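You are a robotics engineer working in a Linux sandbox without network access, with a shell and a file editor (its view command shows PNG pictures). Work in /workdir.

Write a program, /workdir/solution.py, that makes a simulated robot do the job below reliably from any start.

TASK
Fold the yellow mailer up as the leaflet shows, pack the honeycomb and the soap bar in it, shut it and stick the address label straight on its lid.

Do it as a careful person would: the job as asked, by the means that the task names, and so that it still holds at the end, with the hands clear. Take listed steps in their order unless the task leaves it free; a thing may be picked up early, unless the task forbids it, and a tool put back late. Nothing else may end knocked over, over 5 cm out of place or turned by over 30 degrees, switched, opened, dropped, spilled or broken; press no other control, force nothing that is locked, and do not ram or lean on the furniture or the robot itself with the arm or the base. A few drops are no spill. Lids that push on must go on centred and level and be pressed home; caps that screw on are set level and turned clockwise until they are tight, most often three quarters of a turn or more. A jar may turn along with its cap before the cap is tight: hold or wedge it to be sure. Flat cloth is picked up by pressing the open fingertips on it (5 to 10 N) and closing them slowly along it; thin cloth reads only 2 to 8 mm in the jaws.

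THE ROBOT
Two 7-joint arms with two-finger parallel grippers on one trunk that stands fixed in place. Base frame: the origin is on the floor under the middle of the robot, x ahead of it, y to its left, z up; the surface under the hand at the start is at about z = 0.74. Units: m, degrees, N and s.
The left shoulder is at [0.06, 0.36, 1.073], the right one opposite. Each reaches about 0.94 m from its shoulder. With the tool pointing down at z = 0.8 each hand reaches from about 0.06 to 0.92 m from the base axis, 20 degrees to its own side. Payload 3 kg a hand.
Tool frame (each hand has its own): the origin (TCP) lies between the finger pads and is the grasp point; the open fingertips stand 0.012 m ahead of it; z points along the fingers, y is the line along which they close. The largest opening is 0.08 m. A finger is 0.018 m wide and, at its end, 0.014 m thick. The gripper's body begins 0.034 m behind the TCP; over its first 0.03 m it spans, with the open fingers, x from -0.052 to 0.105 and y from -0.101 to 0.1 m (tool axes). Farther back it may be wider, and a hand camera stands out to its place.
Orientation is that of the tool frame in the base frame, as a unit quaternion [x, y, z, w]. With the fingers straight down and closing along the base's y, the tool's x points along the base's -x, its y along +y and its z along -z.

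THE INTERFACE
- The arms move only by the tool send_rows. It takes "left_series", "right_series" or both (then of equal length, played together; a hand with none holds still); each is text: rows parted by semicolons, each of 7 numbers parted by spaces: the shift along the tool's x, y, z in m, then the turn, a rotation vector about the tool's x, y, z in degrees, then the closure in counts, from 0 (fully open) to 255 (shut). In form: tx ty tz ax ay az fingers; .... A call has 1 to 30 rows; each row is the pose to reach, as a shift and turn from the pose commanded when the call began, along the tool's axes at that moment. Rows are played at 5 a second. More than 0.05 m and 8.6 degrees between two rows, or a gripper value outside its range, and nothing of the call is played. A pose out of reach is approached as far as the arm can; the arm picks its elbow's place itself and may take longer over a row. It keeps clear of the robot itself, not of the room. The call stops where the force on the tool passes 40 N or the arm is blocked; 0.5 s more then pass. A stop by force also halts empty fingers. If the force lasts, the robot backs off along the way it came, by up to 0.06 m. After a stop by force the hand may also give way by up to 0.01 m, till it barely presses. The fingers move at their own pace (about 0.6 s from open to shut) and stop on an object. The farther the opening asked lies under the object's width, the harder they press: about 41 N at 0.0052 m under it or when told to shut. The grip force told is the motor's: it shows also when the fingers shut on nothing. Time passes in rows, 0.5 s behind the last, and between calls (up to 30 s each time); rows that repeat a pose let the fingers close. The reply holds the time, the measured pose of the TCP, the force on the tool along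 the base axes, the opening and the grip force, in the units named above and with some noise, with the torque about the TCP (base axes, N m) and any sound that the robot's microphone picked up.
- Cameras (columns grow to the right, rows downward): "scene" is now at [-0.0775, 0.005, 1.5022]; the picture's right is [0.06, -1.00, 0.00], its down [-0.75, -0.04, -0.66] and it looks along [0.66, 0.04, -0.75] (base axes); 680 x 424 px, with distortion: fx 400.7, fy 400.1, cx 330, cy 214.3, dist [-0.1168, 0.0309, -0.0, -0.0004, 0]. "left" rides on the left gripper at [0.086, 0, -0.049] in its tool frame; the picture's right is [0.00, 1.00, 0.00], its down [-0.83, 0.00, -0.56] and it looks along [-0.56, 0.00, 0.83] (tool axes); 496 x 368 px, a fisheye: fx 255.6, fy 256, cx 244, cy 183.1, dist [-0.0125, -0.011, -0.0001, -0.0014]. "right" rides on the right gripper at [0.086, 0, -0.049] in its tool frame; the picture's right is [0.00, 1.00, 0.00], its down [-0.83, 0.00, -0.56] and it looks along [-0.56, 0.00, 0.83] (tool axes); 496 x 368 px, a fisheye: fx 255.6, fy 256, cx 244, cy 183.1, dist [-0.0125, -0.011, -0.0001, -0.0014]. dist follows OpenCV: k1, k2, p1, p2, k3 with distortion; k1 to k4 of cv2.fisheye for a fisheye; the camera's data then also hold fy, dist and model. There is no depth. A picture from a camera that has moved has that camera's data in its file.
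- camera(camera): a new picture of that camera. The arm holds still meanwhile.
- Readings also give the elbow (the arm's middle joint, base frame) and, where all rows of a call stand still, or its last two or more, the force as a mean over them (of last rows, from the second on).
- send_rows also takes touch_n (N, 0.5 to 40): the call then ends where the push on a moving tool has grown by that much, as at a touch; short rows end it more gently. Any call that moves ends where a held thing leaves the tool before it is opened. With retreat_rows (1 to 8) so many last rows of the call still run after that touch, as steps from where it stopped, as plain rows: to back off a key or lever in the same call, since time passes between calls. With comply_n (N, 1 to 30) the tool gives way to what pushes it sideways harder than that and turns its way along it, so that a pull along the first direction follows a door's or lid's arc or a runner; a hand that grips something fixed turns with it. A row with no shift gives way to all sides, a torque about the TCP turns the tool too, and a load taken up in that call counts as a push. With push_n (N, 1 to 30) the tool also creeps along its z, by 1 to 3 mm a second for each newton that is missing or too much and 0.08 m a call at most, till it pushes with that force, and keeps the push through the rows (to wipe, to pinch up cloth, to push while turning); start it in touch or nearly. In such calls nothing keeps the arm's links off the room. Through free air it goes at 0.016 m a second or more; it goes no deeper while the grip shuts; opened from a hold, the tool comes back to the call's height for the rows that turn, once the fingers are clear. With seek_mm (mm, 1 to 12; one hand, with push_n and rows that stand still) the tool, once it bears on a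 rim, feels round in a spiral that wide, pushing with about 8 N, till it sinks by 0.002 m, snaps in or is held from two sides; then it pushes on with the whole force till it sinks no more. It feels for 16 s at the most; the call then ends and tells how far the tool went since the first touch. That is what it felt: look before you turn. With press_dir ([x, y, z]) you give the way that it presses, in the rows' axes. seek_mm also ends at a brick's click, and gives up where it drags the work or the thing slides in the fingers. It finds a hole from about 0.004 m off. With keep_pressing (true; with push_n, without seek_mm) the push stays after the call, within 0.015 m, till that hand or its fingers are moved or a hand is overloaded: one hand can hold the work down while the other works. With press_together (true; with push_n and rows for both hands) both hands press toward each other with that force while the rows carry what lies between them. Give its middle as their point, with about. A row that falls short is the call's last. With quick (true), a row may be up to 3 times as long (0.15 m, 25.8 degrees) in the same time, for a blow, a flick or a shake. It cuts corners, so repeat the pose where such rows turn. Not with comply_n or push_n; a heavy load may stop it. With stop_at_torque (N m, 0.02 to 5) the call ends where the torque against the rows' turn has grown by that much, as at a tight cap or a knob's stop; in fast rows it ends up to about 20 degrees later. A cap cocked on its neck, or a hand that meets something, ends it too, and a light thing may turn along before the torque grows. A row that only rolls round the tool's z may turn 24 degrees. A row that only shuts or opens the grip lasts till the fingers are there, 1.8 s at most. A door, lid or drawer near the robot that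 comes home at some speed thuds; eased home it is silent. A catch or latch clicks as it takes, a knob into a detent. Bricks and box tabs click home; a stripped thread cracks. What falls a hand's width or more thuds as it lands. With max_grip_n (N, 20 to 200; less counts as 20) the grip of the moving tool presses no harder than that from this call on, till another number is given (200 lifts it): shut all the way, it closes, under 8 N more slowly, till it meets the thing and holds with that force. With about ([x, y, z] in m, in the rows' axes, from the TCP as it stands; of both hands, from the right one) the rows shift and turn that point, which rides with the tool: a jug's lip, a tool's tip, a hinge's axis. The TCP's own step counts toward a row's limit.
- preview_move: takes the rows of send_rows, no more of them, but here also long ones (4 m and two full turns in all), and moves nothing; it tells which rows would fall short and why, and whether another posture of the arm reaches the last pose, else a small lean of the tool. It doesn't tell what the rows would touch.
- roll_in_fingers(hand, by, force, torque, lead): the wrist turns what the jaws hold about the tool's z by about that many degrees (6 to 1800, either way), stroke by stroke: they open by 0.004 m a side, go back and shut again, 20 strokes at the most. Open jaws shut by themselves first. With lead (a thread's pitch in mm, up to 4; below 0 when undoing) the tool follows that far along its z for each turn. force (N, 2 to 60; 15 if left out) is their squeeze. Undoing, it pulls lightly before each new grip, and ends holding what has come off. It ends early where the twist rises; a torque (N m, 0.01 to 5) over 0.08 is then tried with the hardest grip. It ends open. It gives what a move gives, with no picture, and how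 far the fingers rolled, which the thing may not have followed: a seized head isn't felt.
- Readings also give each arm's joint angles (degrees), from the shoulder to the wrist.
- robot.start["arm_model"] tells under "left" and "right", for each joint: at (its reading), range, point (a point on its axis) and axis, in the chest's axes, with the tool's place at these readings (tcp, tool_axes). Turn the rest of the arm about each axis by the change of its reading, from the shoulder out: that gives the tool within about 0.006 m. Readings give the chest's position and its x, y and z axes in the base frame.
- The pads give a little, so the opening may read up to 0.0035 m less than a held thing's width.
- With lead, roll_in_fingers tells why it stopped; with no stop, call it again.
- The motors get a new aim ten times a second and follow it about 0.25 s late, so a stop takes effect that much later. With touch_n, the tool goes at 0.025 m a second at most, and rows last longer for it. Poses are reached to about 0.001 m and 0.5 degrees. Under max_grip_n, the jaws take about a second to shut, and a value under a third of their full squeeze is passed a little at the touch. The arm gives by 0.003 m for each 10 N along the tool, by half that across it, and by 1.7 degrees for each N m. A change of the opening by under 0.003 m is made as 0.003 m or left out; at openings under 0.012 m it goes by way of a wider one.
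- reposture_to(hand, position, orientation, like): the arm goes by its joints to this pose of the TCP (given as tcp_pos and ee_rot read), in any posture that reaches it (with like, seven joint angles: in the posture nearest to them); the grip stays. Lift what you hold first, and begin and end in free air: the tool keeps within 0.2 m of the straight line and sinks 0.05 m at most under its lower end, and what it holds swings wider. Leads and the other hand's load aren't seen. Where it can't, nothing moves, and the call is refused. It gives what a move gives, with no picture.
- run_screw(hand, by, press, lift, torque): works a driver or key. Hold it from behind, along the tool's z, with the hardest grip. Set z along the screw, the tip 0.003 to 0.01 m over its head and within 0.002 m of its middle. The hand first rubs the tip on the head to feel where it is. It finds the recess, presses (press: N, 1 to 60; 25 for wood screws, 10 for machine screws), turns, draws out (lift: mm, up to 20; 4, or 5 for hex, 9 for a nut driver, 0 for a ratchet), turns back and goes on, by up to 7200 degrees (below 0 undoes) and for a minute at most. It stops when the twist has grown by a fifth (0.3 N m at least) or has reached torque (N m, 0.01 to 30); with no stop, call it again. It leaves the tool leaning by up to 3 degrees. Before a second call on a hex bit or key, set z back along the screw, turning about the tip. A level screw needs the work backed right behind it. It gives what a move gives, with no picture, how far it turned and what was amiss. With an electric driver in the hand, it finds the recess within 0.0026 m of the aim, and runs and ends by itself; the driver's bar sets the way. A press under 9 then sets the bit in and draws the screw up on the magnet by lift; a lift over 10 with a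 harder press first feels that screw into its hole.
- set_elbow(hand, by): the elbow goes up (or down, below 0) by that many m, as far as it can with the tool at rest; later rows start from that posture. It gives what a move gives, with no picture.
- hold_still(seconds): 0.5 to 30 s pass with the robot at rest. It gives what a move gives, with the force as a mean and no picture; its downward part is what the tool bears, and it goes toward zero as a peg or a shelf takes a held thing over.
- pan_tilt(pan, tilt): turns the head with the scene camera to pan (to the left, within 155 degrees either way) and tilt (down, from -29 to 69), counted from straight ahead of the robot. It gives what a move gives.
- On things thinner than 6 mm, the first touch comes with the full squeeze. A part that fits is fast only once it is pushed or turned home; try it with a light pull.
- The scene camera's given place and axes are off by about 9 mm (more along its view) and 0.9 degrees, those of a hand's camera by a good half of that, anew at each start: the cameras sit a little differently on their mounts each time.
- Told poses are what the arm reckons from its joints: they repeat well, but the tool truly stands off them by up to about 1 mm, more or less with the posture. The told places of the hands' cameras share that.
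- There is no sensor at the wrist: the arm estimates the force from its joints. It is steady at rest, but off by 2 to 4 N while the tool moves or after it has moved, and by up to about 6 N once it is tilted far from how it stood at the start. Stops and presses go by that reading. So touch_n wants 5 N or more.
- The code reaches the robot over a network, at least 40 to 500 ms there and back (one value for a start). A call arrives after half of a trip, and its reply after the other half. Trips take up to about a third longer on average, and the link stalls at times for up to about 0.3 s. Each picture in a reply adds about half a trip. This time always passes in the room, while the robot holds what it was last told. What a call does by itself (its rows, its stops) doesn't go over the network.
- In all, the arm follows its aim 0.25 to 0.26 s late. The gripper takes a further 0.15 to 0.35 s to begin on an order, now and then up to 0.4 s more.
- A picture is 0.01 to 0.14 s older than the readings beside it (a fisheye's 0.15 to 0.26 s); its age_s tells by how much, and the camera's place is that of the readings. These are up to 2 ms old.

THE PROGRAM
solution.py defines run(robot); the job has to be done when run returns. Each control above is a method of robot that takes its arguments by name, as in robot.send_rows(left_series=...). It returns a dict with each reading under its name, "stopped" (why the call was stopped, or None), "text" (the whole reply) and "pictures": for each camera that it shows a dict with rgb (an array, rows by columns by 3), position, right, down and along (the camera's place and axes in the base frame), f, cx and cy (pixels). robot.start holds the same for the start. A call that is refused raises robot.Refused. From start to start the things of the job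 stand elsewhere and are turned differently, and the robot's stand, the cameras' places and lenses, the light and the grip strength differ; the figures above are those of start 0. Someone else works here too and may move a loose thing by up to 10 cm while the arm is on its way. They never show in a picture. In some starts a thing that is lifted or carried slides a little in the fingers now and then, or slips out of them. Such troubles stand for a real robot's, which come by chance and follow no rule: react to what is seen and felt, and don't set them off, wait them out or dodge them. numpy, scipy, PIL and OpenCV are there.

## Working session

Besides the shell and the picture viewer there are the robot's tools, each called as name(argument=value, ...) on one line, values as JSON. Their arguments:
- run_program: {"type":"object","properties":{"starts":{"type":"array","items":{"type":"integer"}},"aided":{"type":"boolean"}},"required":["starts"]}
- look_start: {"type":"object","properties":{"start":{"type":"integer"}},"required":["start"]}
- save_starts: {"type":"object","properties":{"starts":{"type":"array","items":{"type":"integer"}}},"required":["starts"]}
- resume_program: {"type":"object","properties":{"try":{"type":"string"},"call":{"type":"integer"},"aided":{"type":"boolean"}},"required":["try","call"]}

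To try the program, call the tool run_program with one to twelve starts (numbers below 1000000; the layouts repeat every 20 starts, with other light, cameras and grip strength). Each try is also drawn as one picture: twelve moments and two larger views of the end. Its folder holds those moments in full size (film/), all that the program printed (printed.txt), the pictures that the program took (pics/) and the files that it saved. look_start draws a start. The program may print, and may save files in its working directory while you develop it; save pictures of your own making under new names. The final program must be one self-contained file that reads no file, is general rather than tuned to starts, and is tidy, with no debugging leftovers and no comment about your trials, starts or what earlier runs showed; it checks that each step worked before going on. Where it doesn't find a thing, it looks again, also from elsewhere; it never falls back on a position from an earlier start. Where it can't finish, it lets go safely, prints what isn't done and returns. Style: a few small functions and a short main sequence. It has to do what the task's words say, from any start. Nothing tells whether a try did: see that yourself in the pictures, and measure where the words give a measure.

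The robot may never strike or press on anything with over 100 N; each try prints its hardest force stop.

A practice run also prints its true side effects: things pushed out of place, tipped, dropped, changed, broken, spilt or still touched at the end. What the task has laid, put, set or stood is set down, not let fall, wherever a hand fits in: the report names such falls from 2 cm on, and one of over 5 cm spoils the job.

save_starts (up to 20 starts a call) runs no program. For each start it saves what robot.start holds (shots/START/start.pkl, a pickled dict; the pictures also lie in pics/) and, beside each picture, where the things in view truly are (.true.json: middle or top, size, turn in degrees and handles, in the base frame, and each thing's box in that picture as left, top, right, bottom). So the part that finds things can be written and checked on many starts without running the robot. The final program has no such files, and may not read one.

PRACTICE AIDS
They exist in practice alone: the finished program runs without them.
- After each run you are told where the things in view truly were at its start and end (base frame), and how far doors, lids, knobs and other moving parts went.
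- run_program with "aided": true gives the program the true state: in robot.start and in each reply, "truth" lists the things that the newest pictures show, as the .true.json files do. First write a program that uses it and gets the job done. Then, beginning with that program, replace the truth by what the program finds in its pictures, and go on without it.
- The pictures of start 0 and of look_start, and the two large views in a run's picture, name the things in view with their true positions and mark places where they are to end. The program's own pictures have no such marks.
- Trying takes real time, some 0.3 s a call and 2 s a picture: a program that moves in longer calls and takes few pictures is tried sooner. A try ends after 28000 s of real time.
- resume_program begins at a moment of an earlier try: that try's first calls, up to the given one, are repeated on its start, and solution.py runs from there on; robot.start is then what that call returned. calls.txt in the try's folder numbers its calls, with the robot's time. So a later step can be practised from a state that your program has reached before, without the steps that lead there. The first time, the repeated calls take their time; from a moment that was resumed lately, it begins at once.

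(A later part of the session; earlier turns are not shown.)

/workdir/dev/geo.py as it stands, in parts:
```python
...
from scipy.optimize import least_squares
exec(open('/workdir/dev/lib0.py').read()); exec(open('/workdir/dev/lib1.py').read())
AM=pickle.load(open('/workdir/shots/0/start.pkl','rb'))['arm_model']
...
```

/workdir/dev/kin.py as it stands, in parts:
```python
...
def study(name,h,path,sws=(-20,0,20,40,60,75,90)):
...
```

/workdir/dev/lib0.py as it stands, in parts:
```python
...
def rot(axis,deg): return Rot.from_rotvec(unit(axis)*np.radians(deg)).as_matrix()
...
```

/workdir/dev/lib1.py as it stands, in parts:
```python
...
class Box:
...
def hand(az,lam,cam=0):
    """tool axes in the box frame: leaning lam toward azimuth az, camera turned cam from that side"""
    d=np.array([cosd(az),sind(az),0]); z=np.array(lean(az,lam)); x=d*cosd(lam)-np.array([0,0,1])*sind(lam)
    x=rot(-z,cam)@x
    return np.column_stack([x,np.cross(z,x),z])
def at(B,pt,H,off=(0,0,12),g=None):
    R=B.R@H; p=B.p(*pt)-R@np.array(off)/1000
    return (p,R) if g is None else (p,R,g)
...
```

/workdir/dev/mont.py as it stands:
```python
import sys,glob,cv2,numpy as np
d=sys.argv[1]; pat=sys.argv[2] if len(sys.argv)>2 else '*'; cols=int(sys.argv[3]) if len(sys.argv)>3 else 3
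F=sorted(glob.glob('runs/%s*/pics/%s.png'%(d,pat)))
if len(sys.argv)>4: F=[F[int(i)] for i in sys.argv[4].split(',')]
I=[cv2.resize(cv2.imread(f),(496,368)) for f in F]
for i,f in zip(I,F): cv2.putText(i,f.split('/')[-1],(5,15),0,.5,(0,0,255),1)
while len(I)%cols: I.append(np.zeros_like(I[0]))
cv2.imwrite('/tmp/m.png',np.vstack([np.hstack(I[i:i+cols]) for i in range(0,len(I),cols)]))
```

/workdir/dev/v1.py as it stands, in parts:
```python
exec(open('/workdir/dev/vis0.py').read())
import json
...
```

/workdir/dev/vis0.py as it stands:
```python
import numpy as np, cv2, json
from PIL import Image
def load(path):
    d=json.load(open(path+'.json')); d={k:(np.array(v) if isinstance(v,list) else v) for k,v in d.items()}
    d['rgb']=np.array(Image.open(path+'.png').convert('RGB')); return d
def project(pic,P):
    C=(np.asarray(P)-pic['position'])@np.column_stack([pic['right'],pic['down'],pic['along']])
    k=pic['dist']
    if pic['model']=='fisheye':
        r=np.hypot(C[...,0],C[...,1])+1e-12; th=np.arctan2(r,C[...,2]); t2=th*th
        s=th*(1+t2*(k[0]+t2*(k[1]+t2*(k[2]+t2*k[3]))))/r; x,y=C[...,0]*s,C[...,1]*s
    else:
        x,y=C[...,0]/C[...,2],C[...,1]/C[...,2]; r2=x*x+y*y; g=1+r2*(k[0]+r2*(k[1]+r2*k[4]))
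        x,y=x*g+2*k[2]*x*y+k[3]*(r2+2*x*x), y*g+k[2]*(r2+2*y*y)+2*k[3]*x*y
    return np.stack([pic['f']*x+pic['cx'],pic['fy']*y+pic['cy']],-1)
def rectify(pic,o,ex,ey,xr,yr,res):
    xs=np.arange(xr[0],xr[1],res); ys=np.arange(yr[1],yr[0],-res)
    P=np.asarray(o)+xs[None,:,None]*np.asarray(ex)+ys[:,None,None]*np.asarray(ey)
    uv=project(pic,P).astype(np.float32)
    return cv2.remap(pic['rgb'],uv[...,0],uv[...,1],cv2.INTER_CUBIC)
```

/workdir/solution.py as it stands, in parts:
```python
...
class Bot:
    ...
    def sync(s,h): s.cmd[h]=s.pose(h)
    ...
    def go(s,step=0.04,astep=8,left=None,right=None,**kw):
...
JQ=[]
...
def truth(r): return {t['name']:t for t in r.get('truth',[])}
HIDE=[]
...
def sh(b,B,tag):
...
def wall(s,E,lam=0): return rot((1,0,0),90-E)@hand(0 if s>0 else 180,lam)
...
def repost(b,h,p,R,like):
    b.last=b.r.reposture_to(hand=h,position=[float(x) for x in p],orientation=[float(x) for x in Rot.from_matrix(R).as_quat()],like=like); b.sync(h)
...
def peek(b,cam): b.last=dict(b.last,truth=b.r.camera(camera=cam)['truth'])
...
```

View /tmp/m.png

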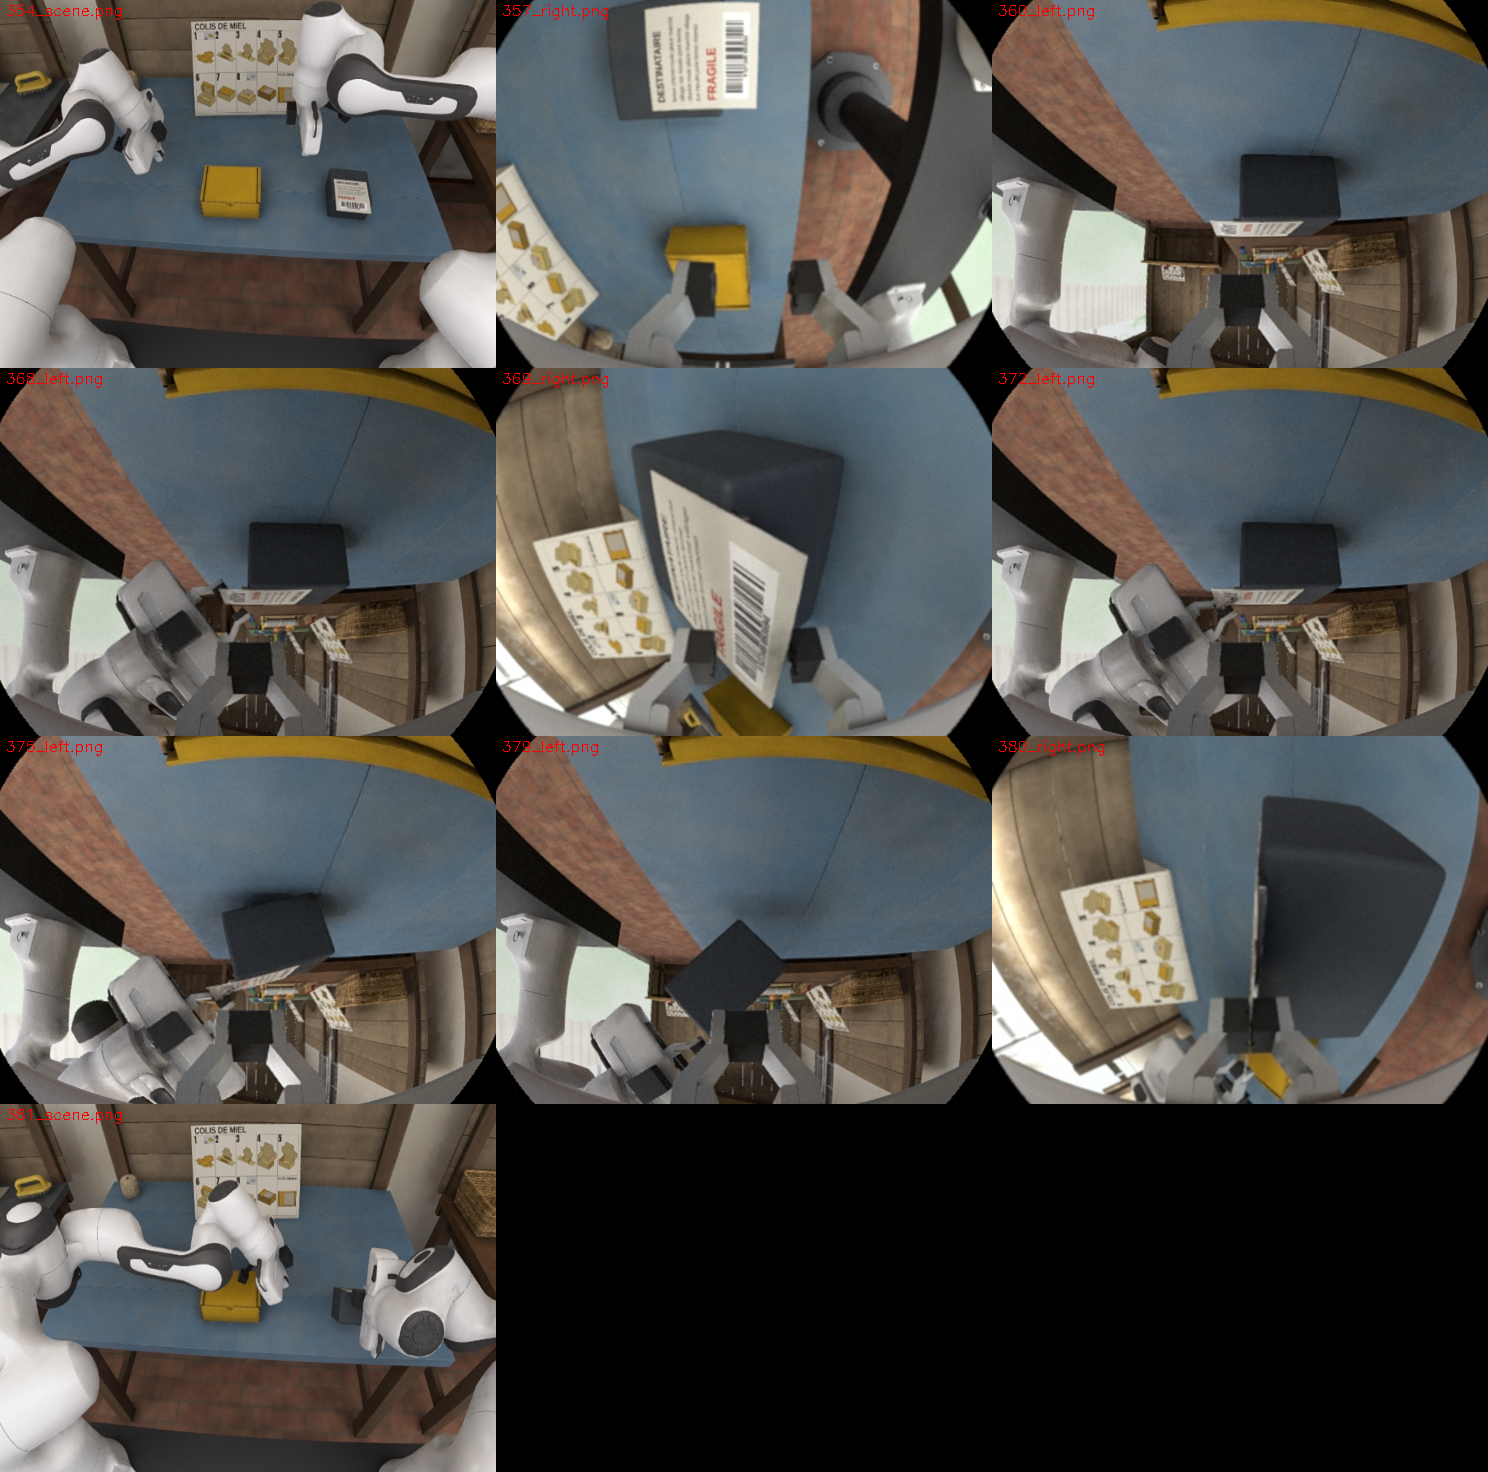

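```bash
cd /workdir; python3 -c "
import cv2,numpy as np
P='runs/061_start0/pics/'
def c(f,x0,y0,w,h,k): return cv2.resize(cv2.imread(P+f)[y0:y0+h,x0:x0+w],None,fx=k,fy=k,interpolation=cv2.INTER_CUBIC)
g=lambda im:(255*(im/255.)**0.6).astype(np.uint8)
a=[c('369_right.png',120,50,250,300,2),c('380_right.png',210,40,250,300,2),c('360_left.png',210,140,125,150,4)]
b=[c('372_left.png',190,140,125,150,4),c('375_left.png',180,140,125,150,4),c('379_left.png',150,180,125,150,4)]
cv2.imwrite('/tmp/m.png',g(np.vstack([np.hstack(a),np.hstack(b)])))
"; cat runs/061_start0/printed.txt | tail -3
```

```text
      q [-130, 25, 137, 170, -140, 32, 48]
      ! right hand out of reach, approached as far as the arm can: row 1
    {'centre': [0.45, -0.282, 0.891], 'size': [0.1, 0.1, 0.0], 'yaw': -94.0, 'tilt': 45, 'foot_top_z': [0.854, 0.927]}
```

View /tmp/m.png

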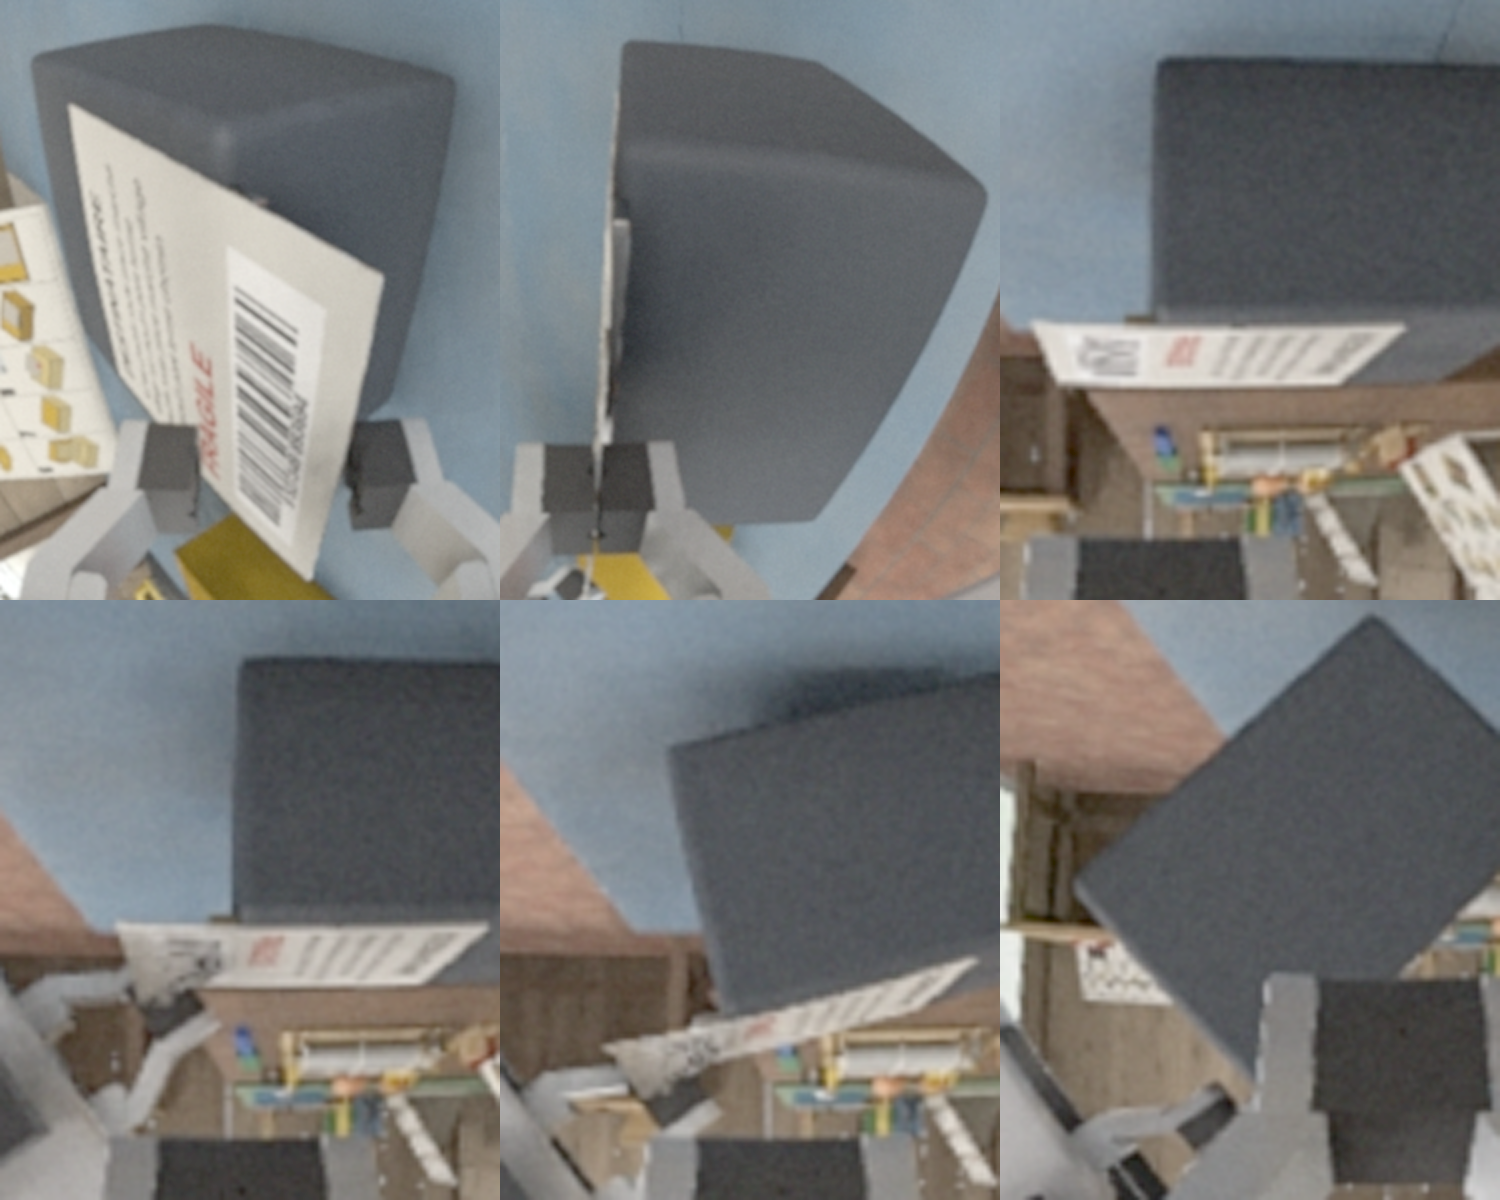

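```bash
cd /workdir; python3 - <<'E'
import json,glob
for s in range(20):
    T={}
    for f in glob.glob('shots/%d/pics/*.true.json'%s):
        for t in json.load(open(f))['things']: T[t['name']]=t
    o=[]
    for n in ('yellow mailer','address label','label feeder','honeycomb','soap bar'):
        t=T.get(n); o.append('%s %s'%(n[:3],'-' if not t else '(%.3f %.3f %4.0f)'%(*t['centre'][:2],t['yaw'])))
    print(s,*o, T.get('label feeder',{}).get('size'))
E
cat dev/kin.py; cat dev/g12.py; cat runs/061_start0/pics/360_left.json; ls runs/061_start0/pics
```

```text
0 yel (0.515 0.030  -97) add (0.500 -0.268 -104) lab - hon (0.651 0.300  115) soa (0.652 0.439   99) None
1 yel (0.741 0.043   73) add (0.682 -0.403  -54) lab - hon (0.585 0.310  -69) soa (0.689 0.407   11) None
2 yel (0.698 0.131  135) add (0.599 -0.350  -78) lab (0.631 -0.343  -78) hon (0.689 0.368  147) soa (0.819 0.354  134) [0.12, 0.118, 0.075]
3 yel (0.463 0.006  155) add (0.457 -0.348  -68) lab (0.488 -0.335  -68) hon (0.333 0.350 -176) soa (0.503 0.334   92) [0.12, 0.118, 0.075]
4 yel (0.387 0.111  -99) add (0.507 -0.296  -73) lab (0.538 -0.286  -73) hon (0.476 0.368   85) soa (0.551 0.244  -99) [0.12, 0.118, 0.075]
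5 yel (0.534 -0.058 -136) add (0.639 -0.449  -69) lab (0.670 -0.437  -69) hon (0.755 0.262  -26) soa (0.651 0.218   66) [0.12, 0.118, 0.075]
6 yel (0.392 0.085 -111) add (0.326 -0.258  -63) lab - hon (0.376 0.402 -145) soa (0.630 0.426 -105) None
7 yel (0.574 -0.031  -53) add (0.557 -0.382 -109) lab (0.588 -0.393 -109) hon (0.418 0.189    9) soa (0.430 0.292  153) [0.12, 0.118, 0.075]
8 yel (0.436 0.030    4) add (0.349 -0.254 -120) lab (0.378 -0.271 -120) hon (0.359 0.374   87) soa (0.613 0.251  -25) [0.12, 0.118, 0.075]
9 yel (0.506 0.064  -55) add (0.436 -0.268 -119) lab (0.465 -0.284 -119) hon (0.423 0.467   50) soa (0.630 0.487   77) [0.12, 0.118, 0.075]
10 yel (0.437 0.051 -116) add (0.512 -0.283  -69) lab (0.543 -0.271  -69) hon (0.453 0.411  119) soa (0.674 0.251  -31) [0.12, 0.118, 0.075]
11 yel (0.507 0.092  -42) add (0.332 -0.375 -108) lab - hon (0.316 0.401  178) soa (0.449 0.346 -120) None
12 yel (0.579 0.099 -150) add (0.474 -0.296  -65) lab (0.504 -0.282  -65) hon (0.410 0.276 -122) soa (0.628 0.353   44) [0.12, 0.118, 0.075]
13 yel (0.736 -0.034   78) add (0.493 -0.393  -73) lab (0.524 -0.383  -73) hon (0.812 0.340  -55) soa (0.553 0.220 -135) [0.12, 0.118, 0.075]
14 yel (0.630 0.047   92) add (0.473 -0.295  -98) lab (0.506 -0.299  -98) hon (0.510 0.216 -154) soa (0.847 0.173 -131) [0.12, 0.118, 0.075]
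15 yel (0.547 0.021   46) add (0.531 -0.333  -59) lab (0.560 -0.316  -59) hon (0.574 0.313   70) soa (0.447 0.342   77) [0.12, 0.118, 0.075]
16 yel (0.399 -0.082 -111) add (0.454 -0.393  -84) lab (0.487 -0.389  -84) hon (0.327 0.207 -165) soa (0.456 0.338   55) [0.12, 0.118, 0.075]
17 yel (0.504 -0.029   38) add (0.499 -0.347  -58) lab (0.527 -0.329  -58) hon (0.569 0.301 -143) soa (0.764 0.279   89) [0.12, 0.118, 0.075]
18 yel (0.451 0.048 -178) add (0.498 -0.377 -100) lab - hon (0.433 0.370  -77) soa (0.575 0.395 -177) None
19 yel (0.478 -0.092    5) add (0.481 -0.283 -129) lab (0.507 -0.304 -129) hon (0.428 0.278   30) soa (0.546 0.263 -146) [0.12, 0.118, 0.075]
exec(open('/workdir/dev/geo.py').read()); exec(open('/workdir/dev/lib2.py').read()); exec(open('/workdir/dev/lib3.py').read())
LO=np.array([r[0] for r in AM['left']['range']]); HI=np.array([r[1] for r in AM['left']['range']])
def rodr(a,t):
    K=np.array([[0,-a[2],a[1]],[a[2],0,-a[0]],[-a[1],a[0],0]]); return np.eye(3)+np.sin(t)*K+(1-np.cos(t))*K@K
ARR={h:[np.array(AM[h][k],float) for k in ('at','point','axis','tcp','tool_axes')] for h in AM if h in('left','right')}
def fk(h,q):
    at_,P,A,tcp,TA=ARR[h]; R=np.eye(3); t=np.zeros(3); T=[]
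    for i in range(7):
        ax=R@A[i]; ax=ax/np.linalg.norm(ax); pt=R@P[i]+t; Q=rodr(ax,np.radians(q[i]-at_[i])); R=Q@R; t=Q@(t-pt)+pt; T.append((pt+CH,ax))
    return R@tcp+t+CH,R@TA.T,T
def step_to(h,q,p,R,sw=None,n=30):
    q=np.array(q,float)
    for _ in range(n):
        a,A,T=fk(h,q); e=np.r_[p-a,Rot.from_matrix(R@A.T).as_rotvec()*0.3]
        J=np.array([np.r_[np.cross(ax,a-pt),ax*0.3] for pt,ax in T]).T
        if sw is not None:
            s0=swivel(h,T); g=[(swivel(h,fk(h,q+d*0.1)[2])-s0)/0.1 for d in np.eye(7)]
            J=np.vstack([J,np.array(g)*0.1]); e=np.r_[e,np.radians(sw-s0)*0.1]
        if np.linalg.norm(e)<2e-4: break
        d=np.degrees(J.T@np.linalg.solve(J@J.T+1e-5*np.eye(len(e)),e)); q=np.clip(q+d*min(1,20/np.abs(d).max()),LO,HI)
    return q,np.linalg.norm(e[:6])*1000
def track(h,q,path):
    out=[]; a,A,_=fk(h,q)
    for w in path:
        p,R=w[:2]; rv=Rot.from_matrix(R@A.T).as_rotvec(); n=int(max(np.linalg.norm(p-a)/0.015,np.linalg.norm(rv)/0.08))+1
        for i in range(1,n+1):
            q,e=step_to(h,q,a+(p-a)*i/n,Rot.from_rotvec(rv*i/n).as_matrix()@A,n=8); out.append(np.r_[q,e])
        a,A=p,R
    return np.array(out)
def seed(h,p,R,sw):
    best=None
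    for q0 in ([-30,50,60,125,-50,60,-50],[-100,54,106,140,-54,72,-55],[0,0,0,130,0,60,-90],[0,0,0,130,0,60,40]):
        q,e=step_to(h,q0,p,R,sw,60); e+=abs(swivel(h,fk(h,q)[2])-sw)+(50 if q[5]<0 else 0)
        if best is None or e<best[1]: best=(q,e)
        if e<2: break
    return best
def study(name,h,path,sws=(-20,0,20,40,60,75,90)):
    s='%-14s'%name
    for sw in sws:
        q,e=seed(h,*path[0][:2],sw)
        if e>5: s+=' | %3d: ---------- '%sw; continue
        Q=track(h,q,path); m=np.minimum(Q[:,:7]-LO,HI-Q[:,:7]).min(0); m[5]=99
        s+=' | %3d: %3.0f j%d%3.0f%s>%3.0f'%(sw,Q[:,5].min(),m.argmin()+1,m.min(),'!' if Q[:,7].max()>2 else ' ',swivel(h,fk(h,Q[-1,:7])[2]))
    print(s)
exec(open('/workdir/dev/geo.py').read()); [exec(open('/workdir/dev/lib%d.py'%i).read(),globals()) for i in (2,3,4)]
B=Box(0.53,0.08,-90); SW={'left':85,'right':75}; SHOWQ=False
S={'F':90,'B':89,'lbe':90,'lfe':90,'rbe':90,'rfe':90,'Lo':90,'Lt':90,'Li':90,'Ro':90,'Rt':90,'Ri':90,'lw':95,'rw':95}
L=(at(B,(-93,0,65.2),hand(180,15)),0)
for phi,a in ((98,0),(110,60),(120,90),(130,120),(120,120)):
    report('T %d %d'%(phi,a),B,dict(S,lid=91-phi,tuck=a),left=L,right=(tuck_grip(B,1,phi,a,u=10,lam=10),3),lim=9,alim=80)
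for v in (rear(B,112,108,-15,80),rear(B,70,98,-12,80),vee(B,46,85,36,30),vee(B,21,112,32,30),rear(B,0,92,0,70)):
    report('V',B,None,left=L,right=(v,80*(1-v[2]/255)),lim=10,alim=90)
{"position": [0.4843, 0.0251, 0.8762], "right": [0.9985, -0.0541, -0.0045], "down": [-0.0152, -0.3585, 0.9334], "along": [-0.0521, -0.932, -0.3588], "f": 255.6, "cx": 244.0, "cy": 183.1, "fy": 256.0, "dist": [-0.0125, -0.011, -0.0001, -0.0014], "model": "fisheye", "age_s": 0.233}354_scene.json
354_scene.png
357_right.json
357_right.png
360_left.json
360_left.png
368_left.json
368_left.png
369_right.json
369_right.png
372_left.json
372_left.png
375_left.json
375_left.png
379_left.json
379_left.png
380_right.json
380_right.png
381_scene.json
381_scene.png
```

```bash
cd /workdir; cat > dev/k2.py <<'E'
exec(open('/workdir/dev/kin.py').read())
LB={0:(.488,-.282,-93),6:(.326,-.258,-63),8:(.349,-.254,-120),11:(.332,-.375,-108),1:(.682,-.403,-54),19:(.481,-.283,-129),5:(.639,-.449,-69)}
for E,lam,cam in ((45,45,0),(45,45,180),(50,60,180),(45,-45,0),(45,-45,180),(45,20,0),(60,30,0)):
    print('E',E,'lam',lam,'cam',cam)
    H=rot((1,0,0),90-E)@hand(0,lam,cam)
    for k,(x,y,yaw) in LB.items():
        L=Box(x,y,yaw,.815)
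        study(str(k),'right',[at(L,(10,-40,0),H),at(L,(10,-100,20),H)],sws=(0,30,60,90))
E
time python3 dev/k2.py
python3 - <<'E'
exec(open('/workdir/dev/vis0.py').read()); exec(open('/workdir/dev/lib0.py').read()); exec(open('/workdir/dev/lib1.py').read())
L=Box(0.488,-0.282,-93,0.815)
out=[]
for f,u in (('360_left',-50),('369_right',50),('372_left',-50)):
    p=load('/workdir/runs/061_start0/pics/'+f)
    im=rectify(p,L.p(u,0,0),L.R[:,1],[0,0,1],(-.08,.1),(-.04,.04),.0002)
    im=(255*(im/255.)**.6).astype(np.uint8)
    for v in range(-70,100,10): cv2.line(im,(int((v+80)*5),0),(int((v+80)*5),12),(255,0,0),1); cv2.putText(im,str(v),(int((v+80)*5)-10,25),0,.4,(255,0,0))
    out.append(im)
cv2.imwrite('/tmp/m.png',np.vstack(out)[...,::-1])
E
```

```text
E 45 lam 45 cam 0
0              |   0: ----------  |  30: ----------  |  60: ----------  |  90:  11 j2  8 > 85
6              |   0: ----------  |  30: ----------  |  60: ----------  |  90:  47 j1  0!> 79
8              |   0: ----------  |  30: ----------  |  60: ----------  |  90: ---------- 
11             |   0: ----------  |  30: ----------  |  60: ----------  |  90: ---------- 
1              |   0:  80 j7  7 > -2 |  30:  66 j7 21 > 27 |  60:  62 j2 25 > 58 |  90:  71 j2  0 > 89
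19             |   0: ----------  |  30: ----------  |  60: ----------  |  90: ---------- 
5              |   0:  71 j7  3 > -1 |  30:  53 j7 17 > 26 |  60:  46 j2 28 > 58 |  90:  57 j2  1 > 89
E 45 lam 45 cam 180
0              |   0:  56 j4  4 > -0 |  30:  30 j4  6 > 23 |  60:   3 j4 14 > 59 |  90:  11 j2  8 > 85
6              |   0:  61 j4  0!>  1 |  30:  34 j4  0!> 17 |  60: ----------  |  90:  47 j1  0!> 79
8              |   0: ----------  |  30: ----------  |  60: ----------  |  90: ---------- 
11             |   0: ----------  |  30: ----------  |  60: ----------  |  90: ---------- 
1              |   0:  80 j2 53 > -2 |  30:  66 j2 45 > 27 |  60:  62 j2 25 > 58 |  90:  71 j2  0 > 89
19             |   0: ----------  |  30: ----------  |  60: ----------  |  90: ---------- 
5              |   0:  71 j4 54 > -1 |  30:  53 j4 51 > 26 |  60:  46 j2 29 > 58 |  90:  57 j2  1 > 89
E 50 lam 60 cam 180
0              |   0:  66 j4 10 > -0 |  30:  39 j4 10 > 22 |  60:  14 j4  6 > 58 |  90:  19 j4  8 > 89
6              |   0:  69 j4  5 > -1 |  30:  47 j4  3 > 18 |  60:  41 j4  2 > 54 |  90:  60 j4  5 > 83
8              |   0: ----------  |  30: ----------  |  60: ----------  |  90: ---------- 
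11             |   0:  67 j4  0!>  0 |  30: ----------  |  60: ----------  |  90: ---------- 
1              |   0:  99 j2 41 > -2 |  30:  89 j2 35 > 27 |  60:  86 j2 19 > 58 |  90: ---------- 
19             |   0:  66 j4  0!>  0 |  30:  50 j4  2 > 29 |  60:  33 j4  6 > 61 |  90: ---------- 
5              |   0:  88 j2 53 > -2 |  30:  73 j2 45 > 27 |  60:  68 j2 24 > 58 |  90:  75 j2  0 > 89
E 45 lam -45 cam 0
0              |   0:  61 j4 16 >  1 |  30:  86 j4 16 > 26 |  60: 114 j4 16 > 62 |  90: 137 j2  5 > 95
6              |   0: ----------  |  30: ----------  |  60: ----------  |  90: ---------- 
8              |   0:  70 j4 23 >  1 |  30:  92 j4 26 > 31 |  60: 117 j4 29 > 62 |  90: 142 j2  5 > 92
11             |   0:  61 j4  0!> -0 |  30:  88 j4  0!> 32 |  60: 116 j4  1 > 64 |  90: 143 j4  1 >101
1              |   0:  36 j5  0!>  0 |  30:  44 j5  0 > 25 |  60:  53 j5  0 > 57 |  90: ---------- 
19             |   0:  75 j4 40 >  2 |  30:  96 j4 43 > 30 |  60: 120 j2 33 > 62 |  90: 145 j2  3 > 94
5              |   0:  42 j5 14 > -0 |  30:  54 j5 13 > 23 |  60:  69 j5  5 > 57 |  90: ---------- 
E 45 lam -45 cam 180
0              |   0:  61 j4 16 >  1 |  30:  86 j4 16 > 26 |  60: 114 j4 16 > 62 |  90: 137 j2  5 > 95
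6              |   0: ----------  |  30: ----------  |  60: ----------  |  90: ---------- 
8              |   0:  70 j4 23 >  1 |  30:  92 j4 26 > 31 |  60: 117 j4 29 > 62 |  90: 142 j2  5 > 92
11             |   0:  61 j4  0!> -0 |  30:  88 j4  0!> 32 |  60: 116 j4  1 > 64 |  90: 143 j4  1 >101
1              |   0:  36 j5  0!>  0 |  30:  44 j5  0 > 25 |  60:  53 j5  0 > 57 |  90: ---------- 
19             |   0:  75 j4 40 >  1 |  30:  96 j4 43 > 30 |  60: 120 j2 33 > 62 |  90: 145 j2  3 > 94
5              |   0:  42 j5 14 > -0 |  30:  54 j5 13 > 23 |  60:  69 j5  5 > 57 |  90: ---------- 
E 45 lam 20 cam 0
0              |   0: ----------  |  30: ----------  |  60: ----------  |  90:  36 j4  3 > 87
6              |   0: ----------  |  30: ----------  |  60: -11 j4  0!> 31 |  90: ---------- 
8              |   0: ----------  |  30: ----------  |  60: ----------  |  90: ---------- 
11             |   0: ----------  |  30: ----------  |  60: ----------  |  90: ---------- 
1              |   0:  51 j7  0!>  1 |  30:  31 j7 12 > 27 |  60:  26 j2 29 > 60 |  90:  45 j2  2 > 90
19             |   0:  37 j4  9 > -0 |  30:  56 j4  5 > 29 |  60:  74 j4  1 > 64 |  90:  86 j4  0!> 95
5              |   0: ----------  |  30:  20 j7  1 > 25 |  60:  13 j2 31 > 61 |  90:  36 j2  3 > 90
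E 60 lam 30 cam 0
0              |   0:  29 j7  1 > -0 |  30: ----------  |  60:  13 j4 11 > 59 |  90:  34 j4  5 > 87
6              |   0: ----------  |  30: ----------  |  60: ----------  |  90: ---------- 
8              |   0: ----------  |  30: ----------  |  60: ----------  |  90: ---------- 
11             |   0: ----------  |  30: ----------  |  60: ----------  |  90: ---------- 
1              |   0:  59 j7 19 > -1 |  30:  47 j7 39 > 27 |  60:  50 j2 29 > 59 |  90:  66 j2  3 > 90
19             |   0: ----------  |  30:  32 j4  8 > 27 |  60:  47 j4  3 > 62 |  90:  61 j4  0 > 94
5              |   0:  51 j7 18 > -1 |  30:  34 j7 39 > 27 |  60:  37 j2 31 > 60 |  90:  57 j2  3 > 90
real	0m36.093s
user	0m36.132s
sys	0m0.076s
```

View /tmp/m.png

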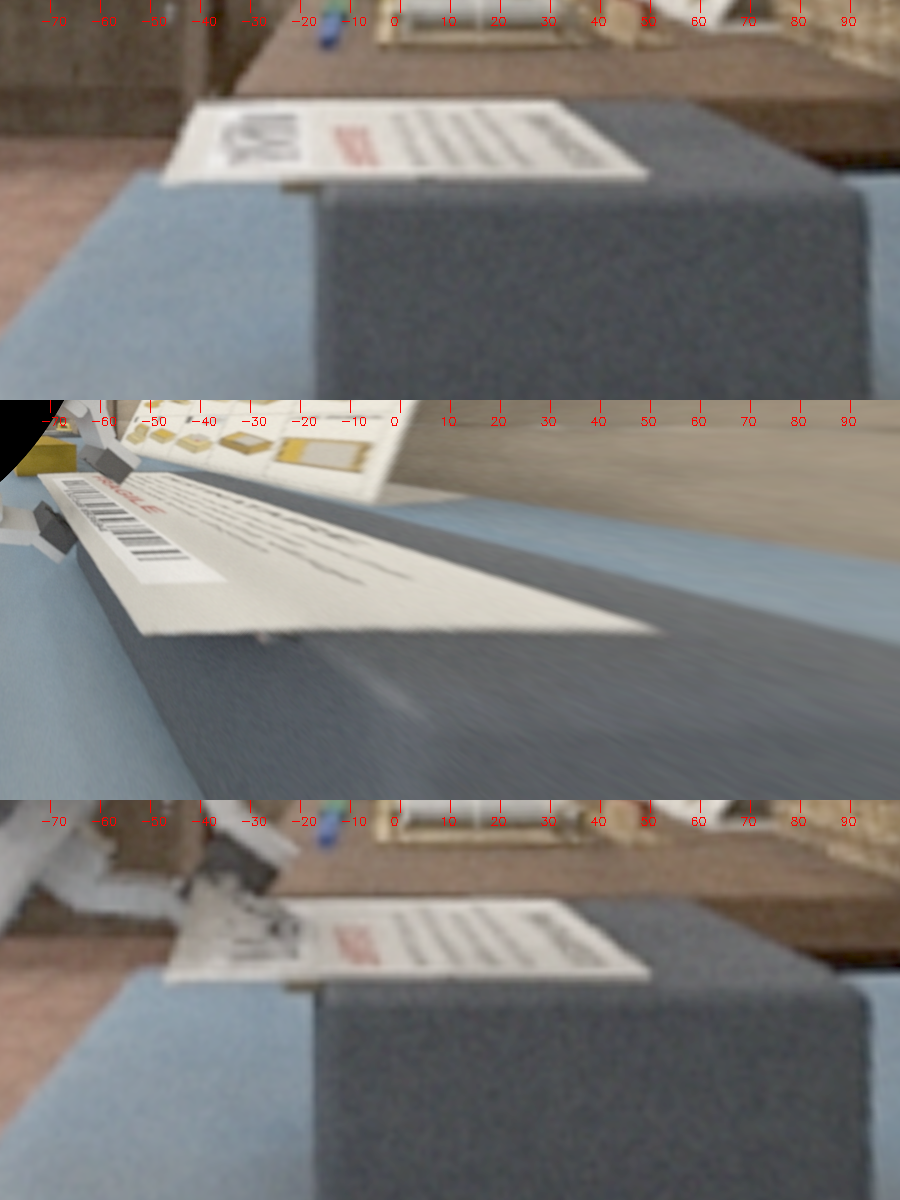

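```bash
cd /workdir
cat > dev/e39.py <<'E'
HIDE+='F B lfe rfe lbe rbe Lo Lt Li Ro Ri Rt lw rw tuck lid'.split()
def lab(b):
    T=truth(b.last); print('   ',*[[v for k,v in T.get(n,{}).items() if k not in('box','name','size')] for n in ('address label','label feeder')])
def run(robot):
    b=Bot(robot); b.last=b.r.hold_still(seconds=.5); b.sync('left'); b.sync('right'); b.keep=False
    L=Box(0.488,-0.282,-93,0.815); E=40
    g=lambda v,w,o=0,E=E:at(L,(0,v,w),wall(-1,E,30),(0,0,12),int(255*(1-o/80)))
    b.go(left=[at(L,(-400,120,150),hand(180,20)),at(L,(-200,100,70),hand(130,35,0))])
    repost(b,'right',*g(-80,70)[:2],[-20,40,40,150,-90,90,-100]); JQ.append('right'); sh(b,L,'rp')
    b.go(right=[g(-70,5,30),g(-36,9,30)]); sh(b,L,'pre'); JQ.clear(); peek(b,'left')
    b.go(right=[g(-36,9)]*6); sh(b,L,'grip'); print(b.last['right_opening'],b.last['right_finger_force']); peek(b,'left'); lab(b)
    for v in (-39,-42,-46,-52,-60,-80):
        b.go(step=0.003,right=[g(v,9)]); sh(b,L,'v%d'%v); peek(b,'left'); lab(b)
    peek(b,'right')
E
cat dev/lib[0-4].py dev/e39.py > solution.py
```

```text
(no output)
```

resume_program(try="060_start0", call=295, aided=true)

```text
start 0: the program ran to its end; ended at 620 s after 21 calls; force stops 0; side effects: hp label is still touched; picture: runs/062_start0/film.png
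truly, at the start (base frame, m): yellow mailer middle [0.515, 0.03, 0.741], turned -97.0 degrees; honeycomb middle [0.651, 0.3, 0.75], turned 115.0 degrees; yellow mailer inside top [0.519, 0.029, 0.743], turned -97.0 degrees; soap bar middle [0.652, 0.439, 0.749], turned 99.0 degrees; address label middle [0.5, -0.268, 0.815], turned -104.0 degrees; yellow mailer left inner wall middle [0.539, 0.218, 0.741], turned to 0.0 degrees (shut 90.0, open 0.0); yellow mailer left wall top middle [0.535, 0.184, 0.741], turned to 0.0 degrees (shut 90.0, open 0.0); yellow mailer left outer wall middle [0.53, 0.149, 0.741], turned to 0.0 degrees (shut 90.0, open 0.0); yellow mailer right front ear middle [0.409, -0.069, 0.741], turned to -0.0 degrees (shut 90.0, open 0.0); yellow mailer left front ear middle [0.438, 0.153, 0.741], turned to -0.0 degrees (shut 90.0, open 0.0); yellow mailer right outer wall middle [0.499, -0.089, 0.741], turned to 0.0 degrees (shut 90.0, open 0.0); yellow mailer front wall middle [0.423, 0.042, 0.741], turned to 0.0 degrees (shut 90.0, open 0.0); yellow mailer left back ear middle [0.62, 0.13, 0.741], turned to 0.0 degrees (shut 90.0, open 0.0); yellow mailer right wall top middle [0.494, -0.124, 0.741], turned to 0.0 degrees (shut 90.0, open 0.0); yellow mailer right inner wall middle [0.49, -0.158, 0.741], turned to 0.0 degrees (shut 90.0, open 0.0); yellow mailer right back ear middle [0.591, -0.093, 0.741], turned to 0.0 degrees (shut 90.0, open 0.0)
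truly, at the end (base frame, m): yellow mailer middle [0.518, 0.079, 0.741], turned -89.0 degrees; yellow mailer inside top [0.522, 0.079, 0.743], turned -89.0 degrees; address label middle [0.449, -0.28, 0.815], turned -93.0 degrees; label feeder middle [0.495, -0.282, 0.796], turned -93.0 degrees; yellow mailer right wall top middle [0.52, -0.006, 0.805], turned to 88.7 degrees (shut 90.0, open 0.0); yellow mailer right back ear middle [0.553, -0.006, 0.771], turned to 89.6 degrees (shut 90.0, open 0.0); yellow mailer right outer wall middle [0.52, -0.01, 0.773], turned to 89.6 degrees (shut 90.0, open 0.0); yellow mailer right lid wing middle [0.52, 0.003, 0.779], turned to 92.9 degrees (shut 90.0, open 0.0); yellow mailer right inner wall middle [0.52, -0.002, 0.774], turned to 90.6 degrees (shut 90.0, open 0.0); yellow mailer back wall middle [0.579, 0.08, 0.773], turned to 91.0 degrees (shut 90.0, open 0.0); yellow mailer lid middle [0.519, 0.079, 0.802], turned to 91.1 degrees (shut 90.0, open 0.0); yellow mailer front wall middle [0.456, 0.078, 0.773], turned to 89.3 degrees (shut 90.0, open 0.0); yellow mailer left wall top middle [0.517, 0.164, 0.804], turned to 91.5 degrees (shut 90.0, open 0.0); yellow mailer left inner wall middle [0.517, 0.16, 0.773], turned to 87.9 degrees (shut 90.0, open 0.0); yellow mailer left outer wall middle [0.517, 0.168, 0.773], turned to 89.6 degrees (shut 90.0, open 0.0); leaflet middle [0.981, 0.056, 0.873], turned -86.0 degrees
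truly, parts that move: yellow mailer left inner wall turns from 90 (shut) to 0 (open) degrees: 0 at the start, 0 to 87.9 on the way, 87.9 at the end; yellow mailer left wall top turns from 90 (shut) to 0 (open) degrees: 0 at the start, 0 to 91.5 on the way, 91.5 at the end; yellow mailer left outer wall turns from 90 (shut) to 0 (open) degrees: 0 at the start, 0 to 89.6 on the way, 89.6 at the end; yellow mailer right front ear turns from 90 (shut) to 0 (open) degrees: -0 at the start, -0 to -0 on the way, -0 at the end; yellow mailer left front ear turns from 90 (shut) to 0 (open) degrees: -0 at the start, -0 to -0 on the way, -0 at the end; yellow mailer right outer wall turns from 90 (shut) to 0 (open) degrees: 0 at the start, 0 to 89.6 on the way, 89.6 at the end; yellow mailer front wall turns from 90 (shut) to 0 (open) degrees: 0 at the start, 0 to 89.3 on the way, 89.3 at the end; yellow mailer left back ear turns from 90 (shut) to 0 (open) degrees: 0 at the start, 0 to 0 on the way, 0 at the end
rp      l e[0,0,-1] F[-2,-2,0] r e[0,0,0] F[1,1,0] 
      q [14, -8, 19, 166, -90, 50, -140]
pre     l e[0,0,-1] F[-1,-2,1] r e[0,0,-1] F[2,0,-1] 
      q [12, 11, 16, 156, -103, 55, -130]
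grip    l e[0,-1,-1] F[0,-2,1] r e[1,0,6] F[4,-5,20]  | [0.518, 0.079, 0.741] y-89 t0
0.0006 41.5
    [[0.491, -0.282, 0.824], -93.0, 0, [0.814, 0.834]] [[0.523, -0.284, 0.777], -93.0, 0, [0.74, 0.815]]
v-39    l e[0,0,-1] F[0,-2,1] r e[1,2,6] F[4,2,17]  | [0.518, 0.079, 0.741] y-89 t0
    [[0.491, -0.282, 0.824], -93.0, 0, [0.814, 0.834]] [[0.523, -0.284, 0.777], -93.0, 0, [0.74, 0.815]]
v-42    l e[0,0,-1] F[0,-2,1] r e[1,5,6] F[5,8,13]  | [0.518, 0.079, 0.741] y-89 t0
    [[0.491, -0.282, 0.824], -93.0, 0, [0.814, 0.834]] [[0.523, -0.284, 0.777], -93.0, 0, [0.74, 0.815]]
v-46    l e[0,0,-2] F[0,-2,1] r e[1,8,5] F[2,16,9]  | [0.518, 0.079, 0.741] y-89 t0
    [[0.49, -0.282, 0.823], -93.0, 1, [0.814, 0.833]] [[0.523, -0.284, 0.778], -93.0, 1, [0.74, 0.816]]
v-52    l e[0,0,-2] F[0,-2,1] r e[1,6,4] F[4,14,11]  | [0.518, 0.079, 0.741] y-89 t0
    [[0.482, -0.282, 0.821], -93.0, 6, [0.81, 0.832]] [[0.519, -0.284, 0.783], -93.0, 6, [0.739, 0.827]]
v-60    l e[0,0,-1] F[0,-1,1] r e[1,6,4] F[5,10,12]  | [0.518, 0.079, 0.741] y-89 t0
    [[0.473, -0.281, 0.818], -93.0, 13, [0.805, 0.832]] [[0.513, -0.284, 0.788], -93.0, 13, [0.738, 0.838]]
v-80    l e[0,0,-2] F[0,-1,1] r e[1,4,1] F[2,11,2]  | [0.518, 0.079, 0.741] y-89 t0
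    [[0.448, -0.28, 0.815], -93.0, 27, [0.792, 0.838]] [[0.495, -0.282, 0.796], -93.0, 27, [0.736, 0.856]]
```

```bash
cd /workdir; ls runs/062_start0/pics pics start0; python3 - <<'E'
import cv2,glob,numpy as np
F=sorted(glob.glob('runs/062_start0/pics/*left.png'))
I=[cv2.resize(cv2.imread(F[i])[130:280,150:330],None,fx=4,fy=4,interpolation=cv2.INTER_CUBIC)[::-1,::-1] for i in (0,1,7)]
r=cv2.imread(sorted(glob.glob('runs/062_start0/pics/*right.png'))[0]); I.append(cv2.resize(r,(720,600)))
cv2.imwrite('/tmp/m.png',np.vstack([np.hstack(I[:2]),np.hstack(I[2:])]))
E
```

```text
pics:
all.png

runs/062_start0/pics:
355_scene.json
355_scene.png
361_left.json
361_left.png
363_left.json
363_left.png
365_left.json
365_left.png
367_left.json
367_left.png
369_left.json
369_left.png
371_left.json
371_left.png
373_left.json
373_left.png
375_left.json
375_left.png
376_right.json
376_right.png

start0:
pics
```

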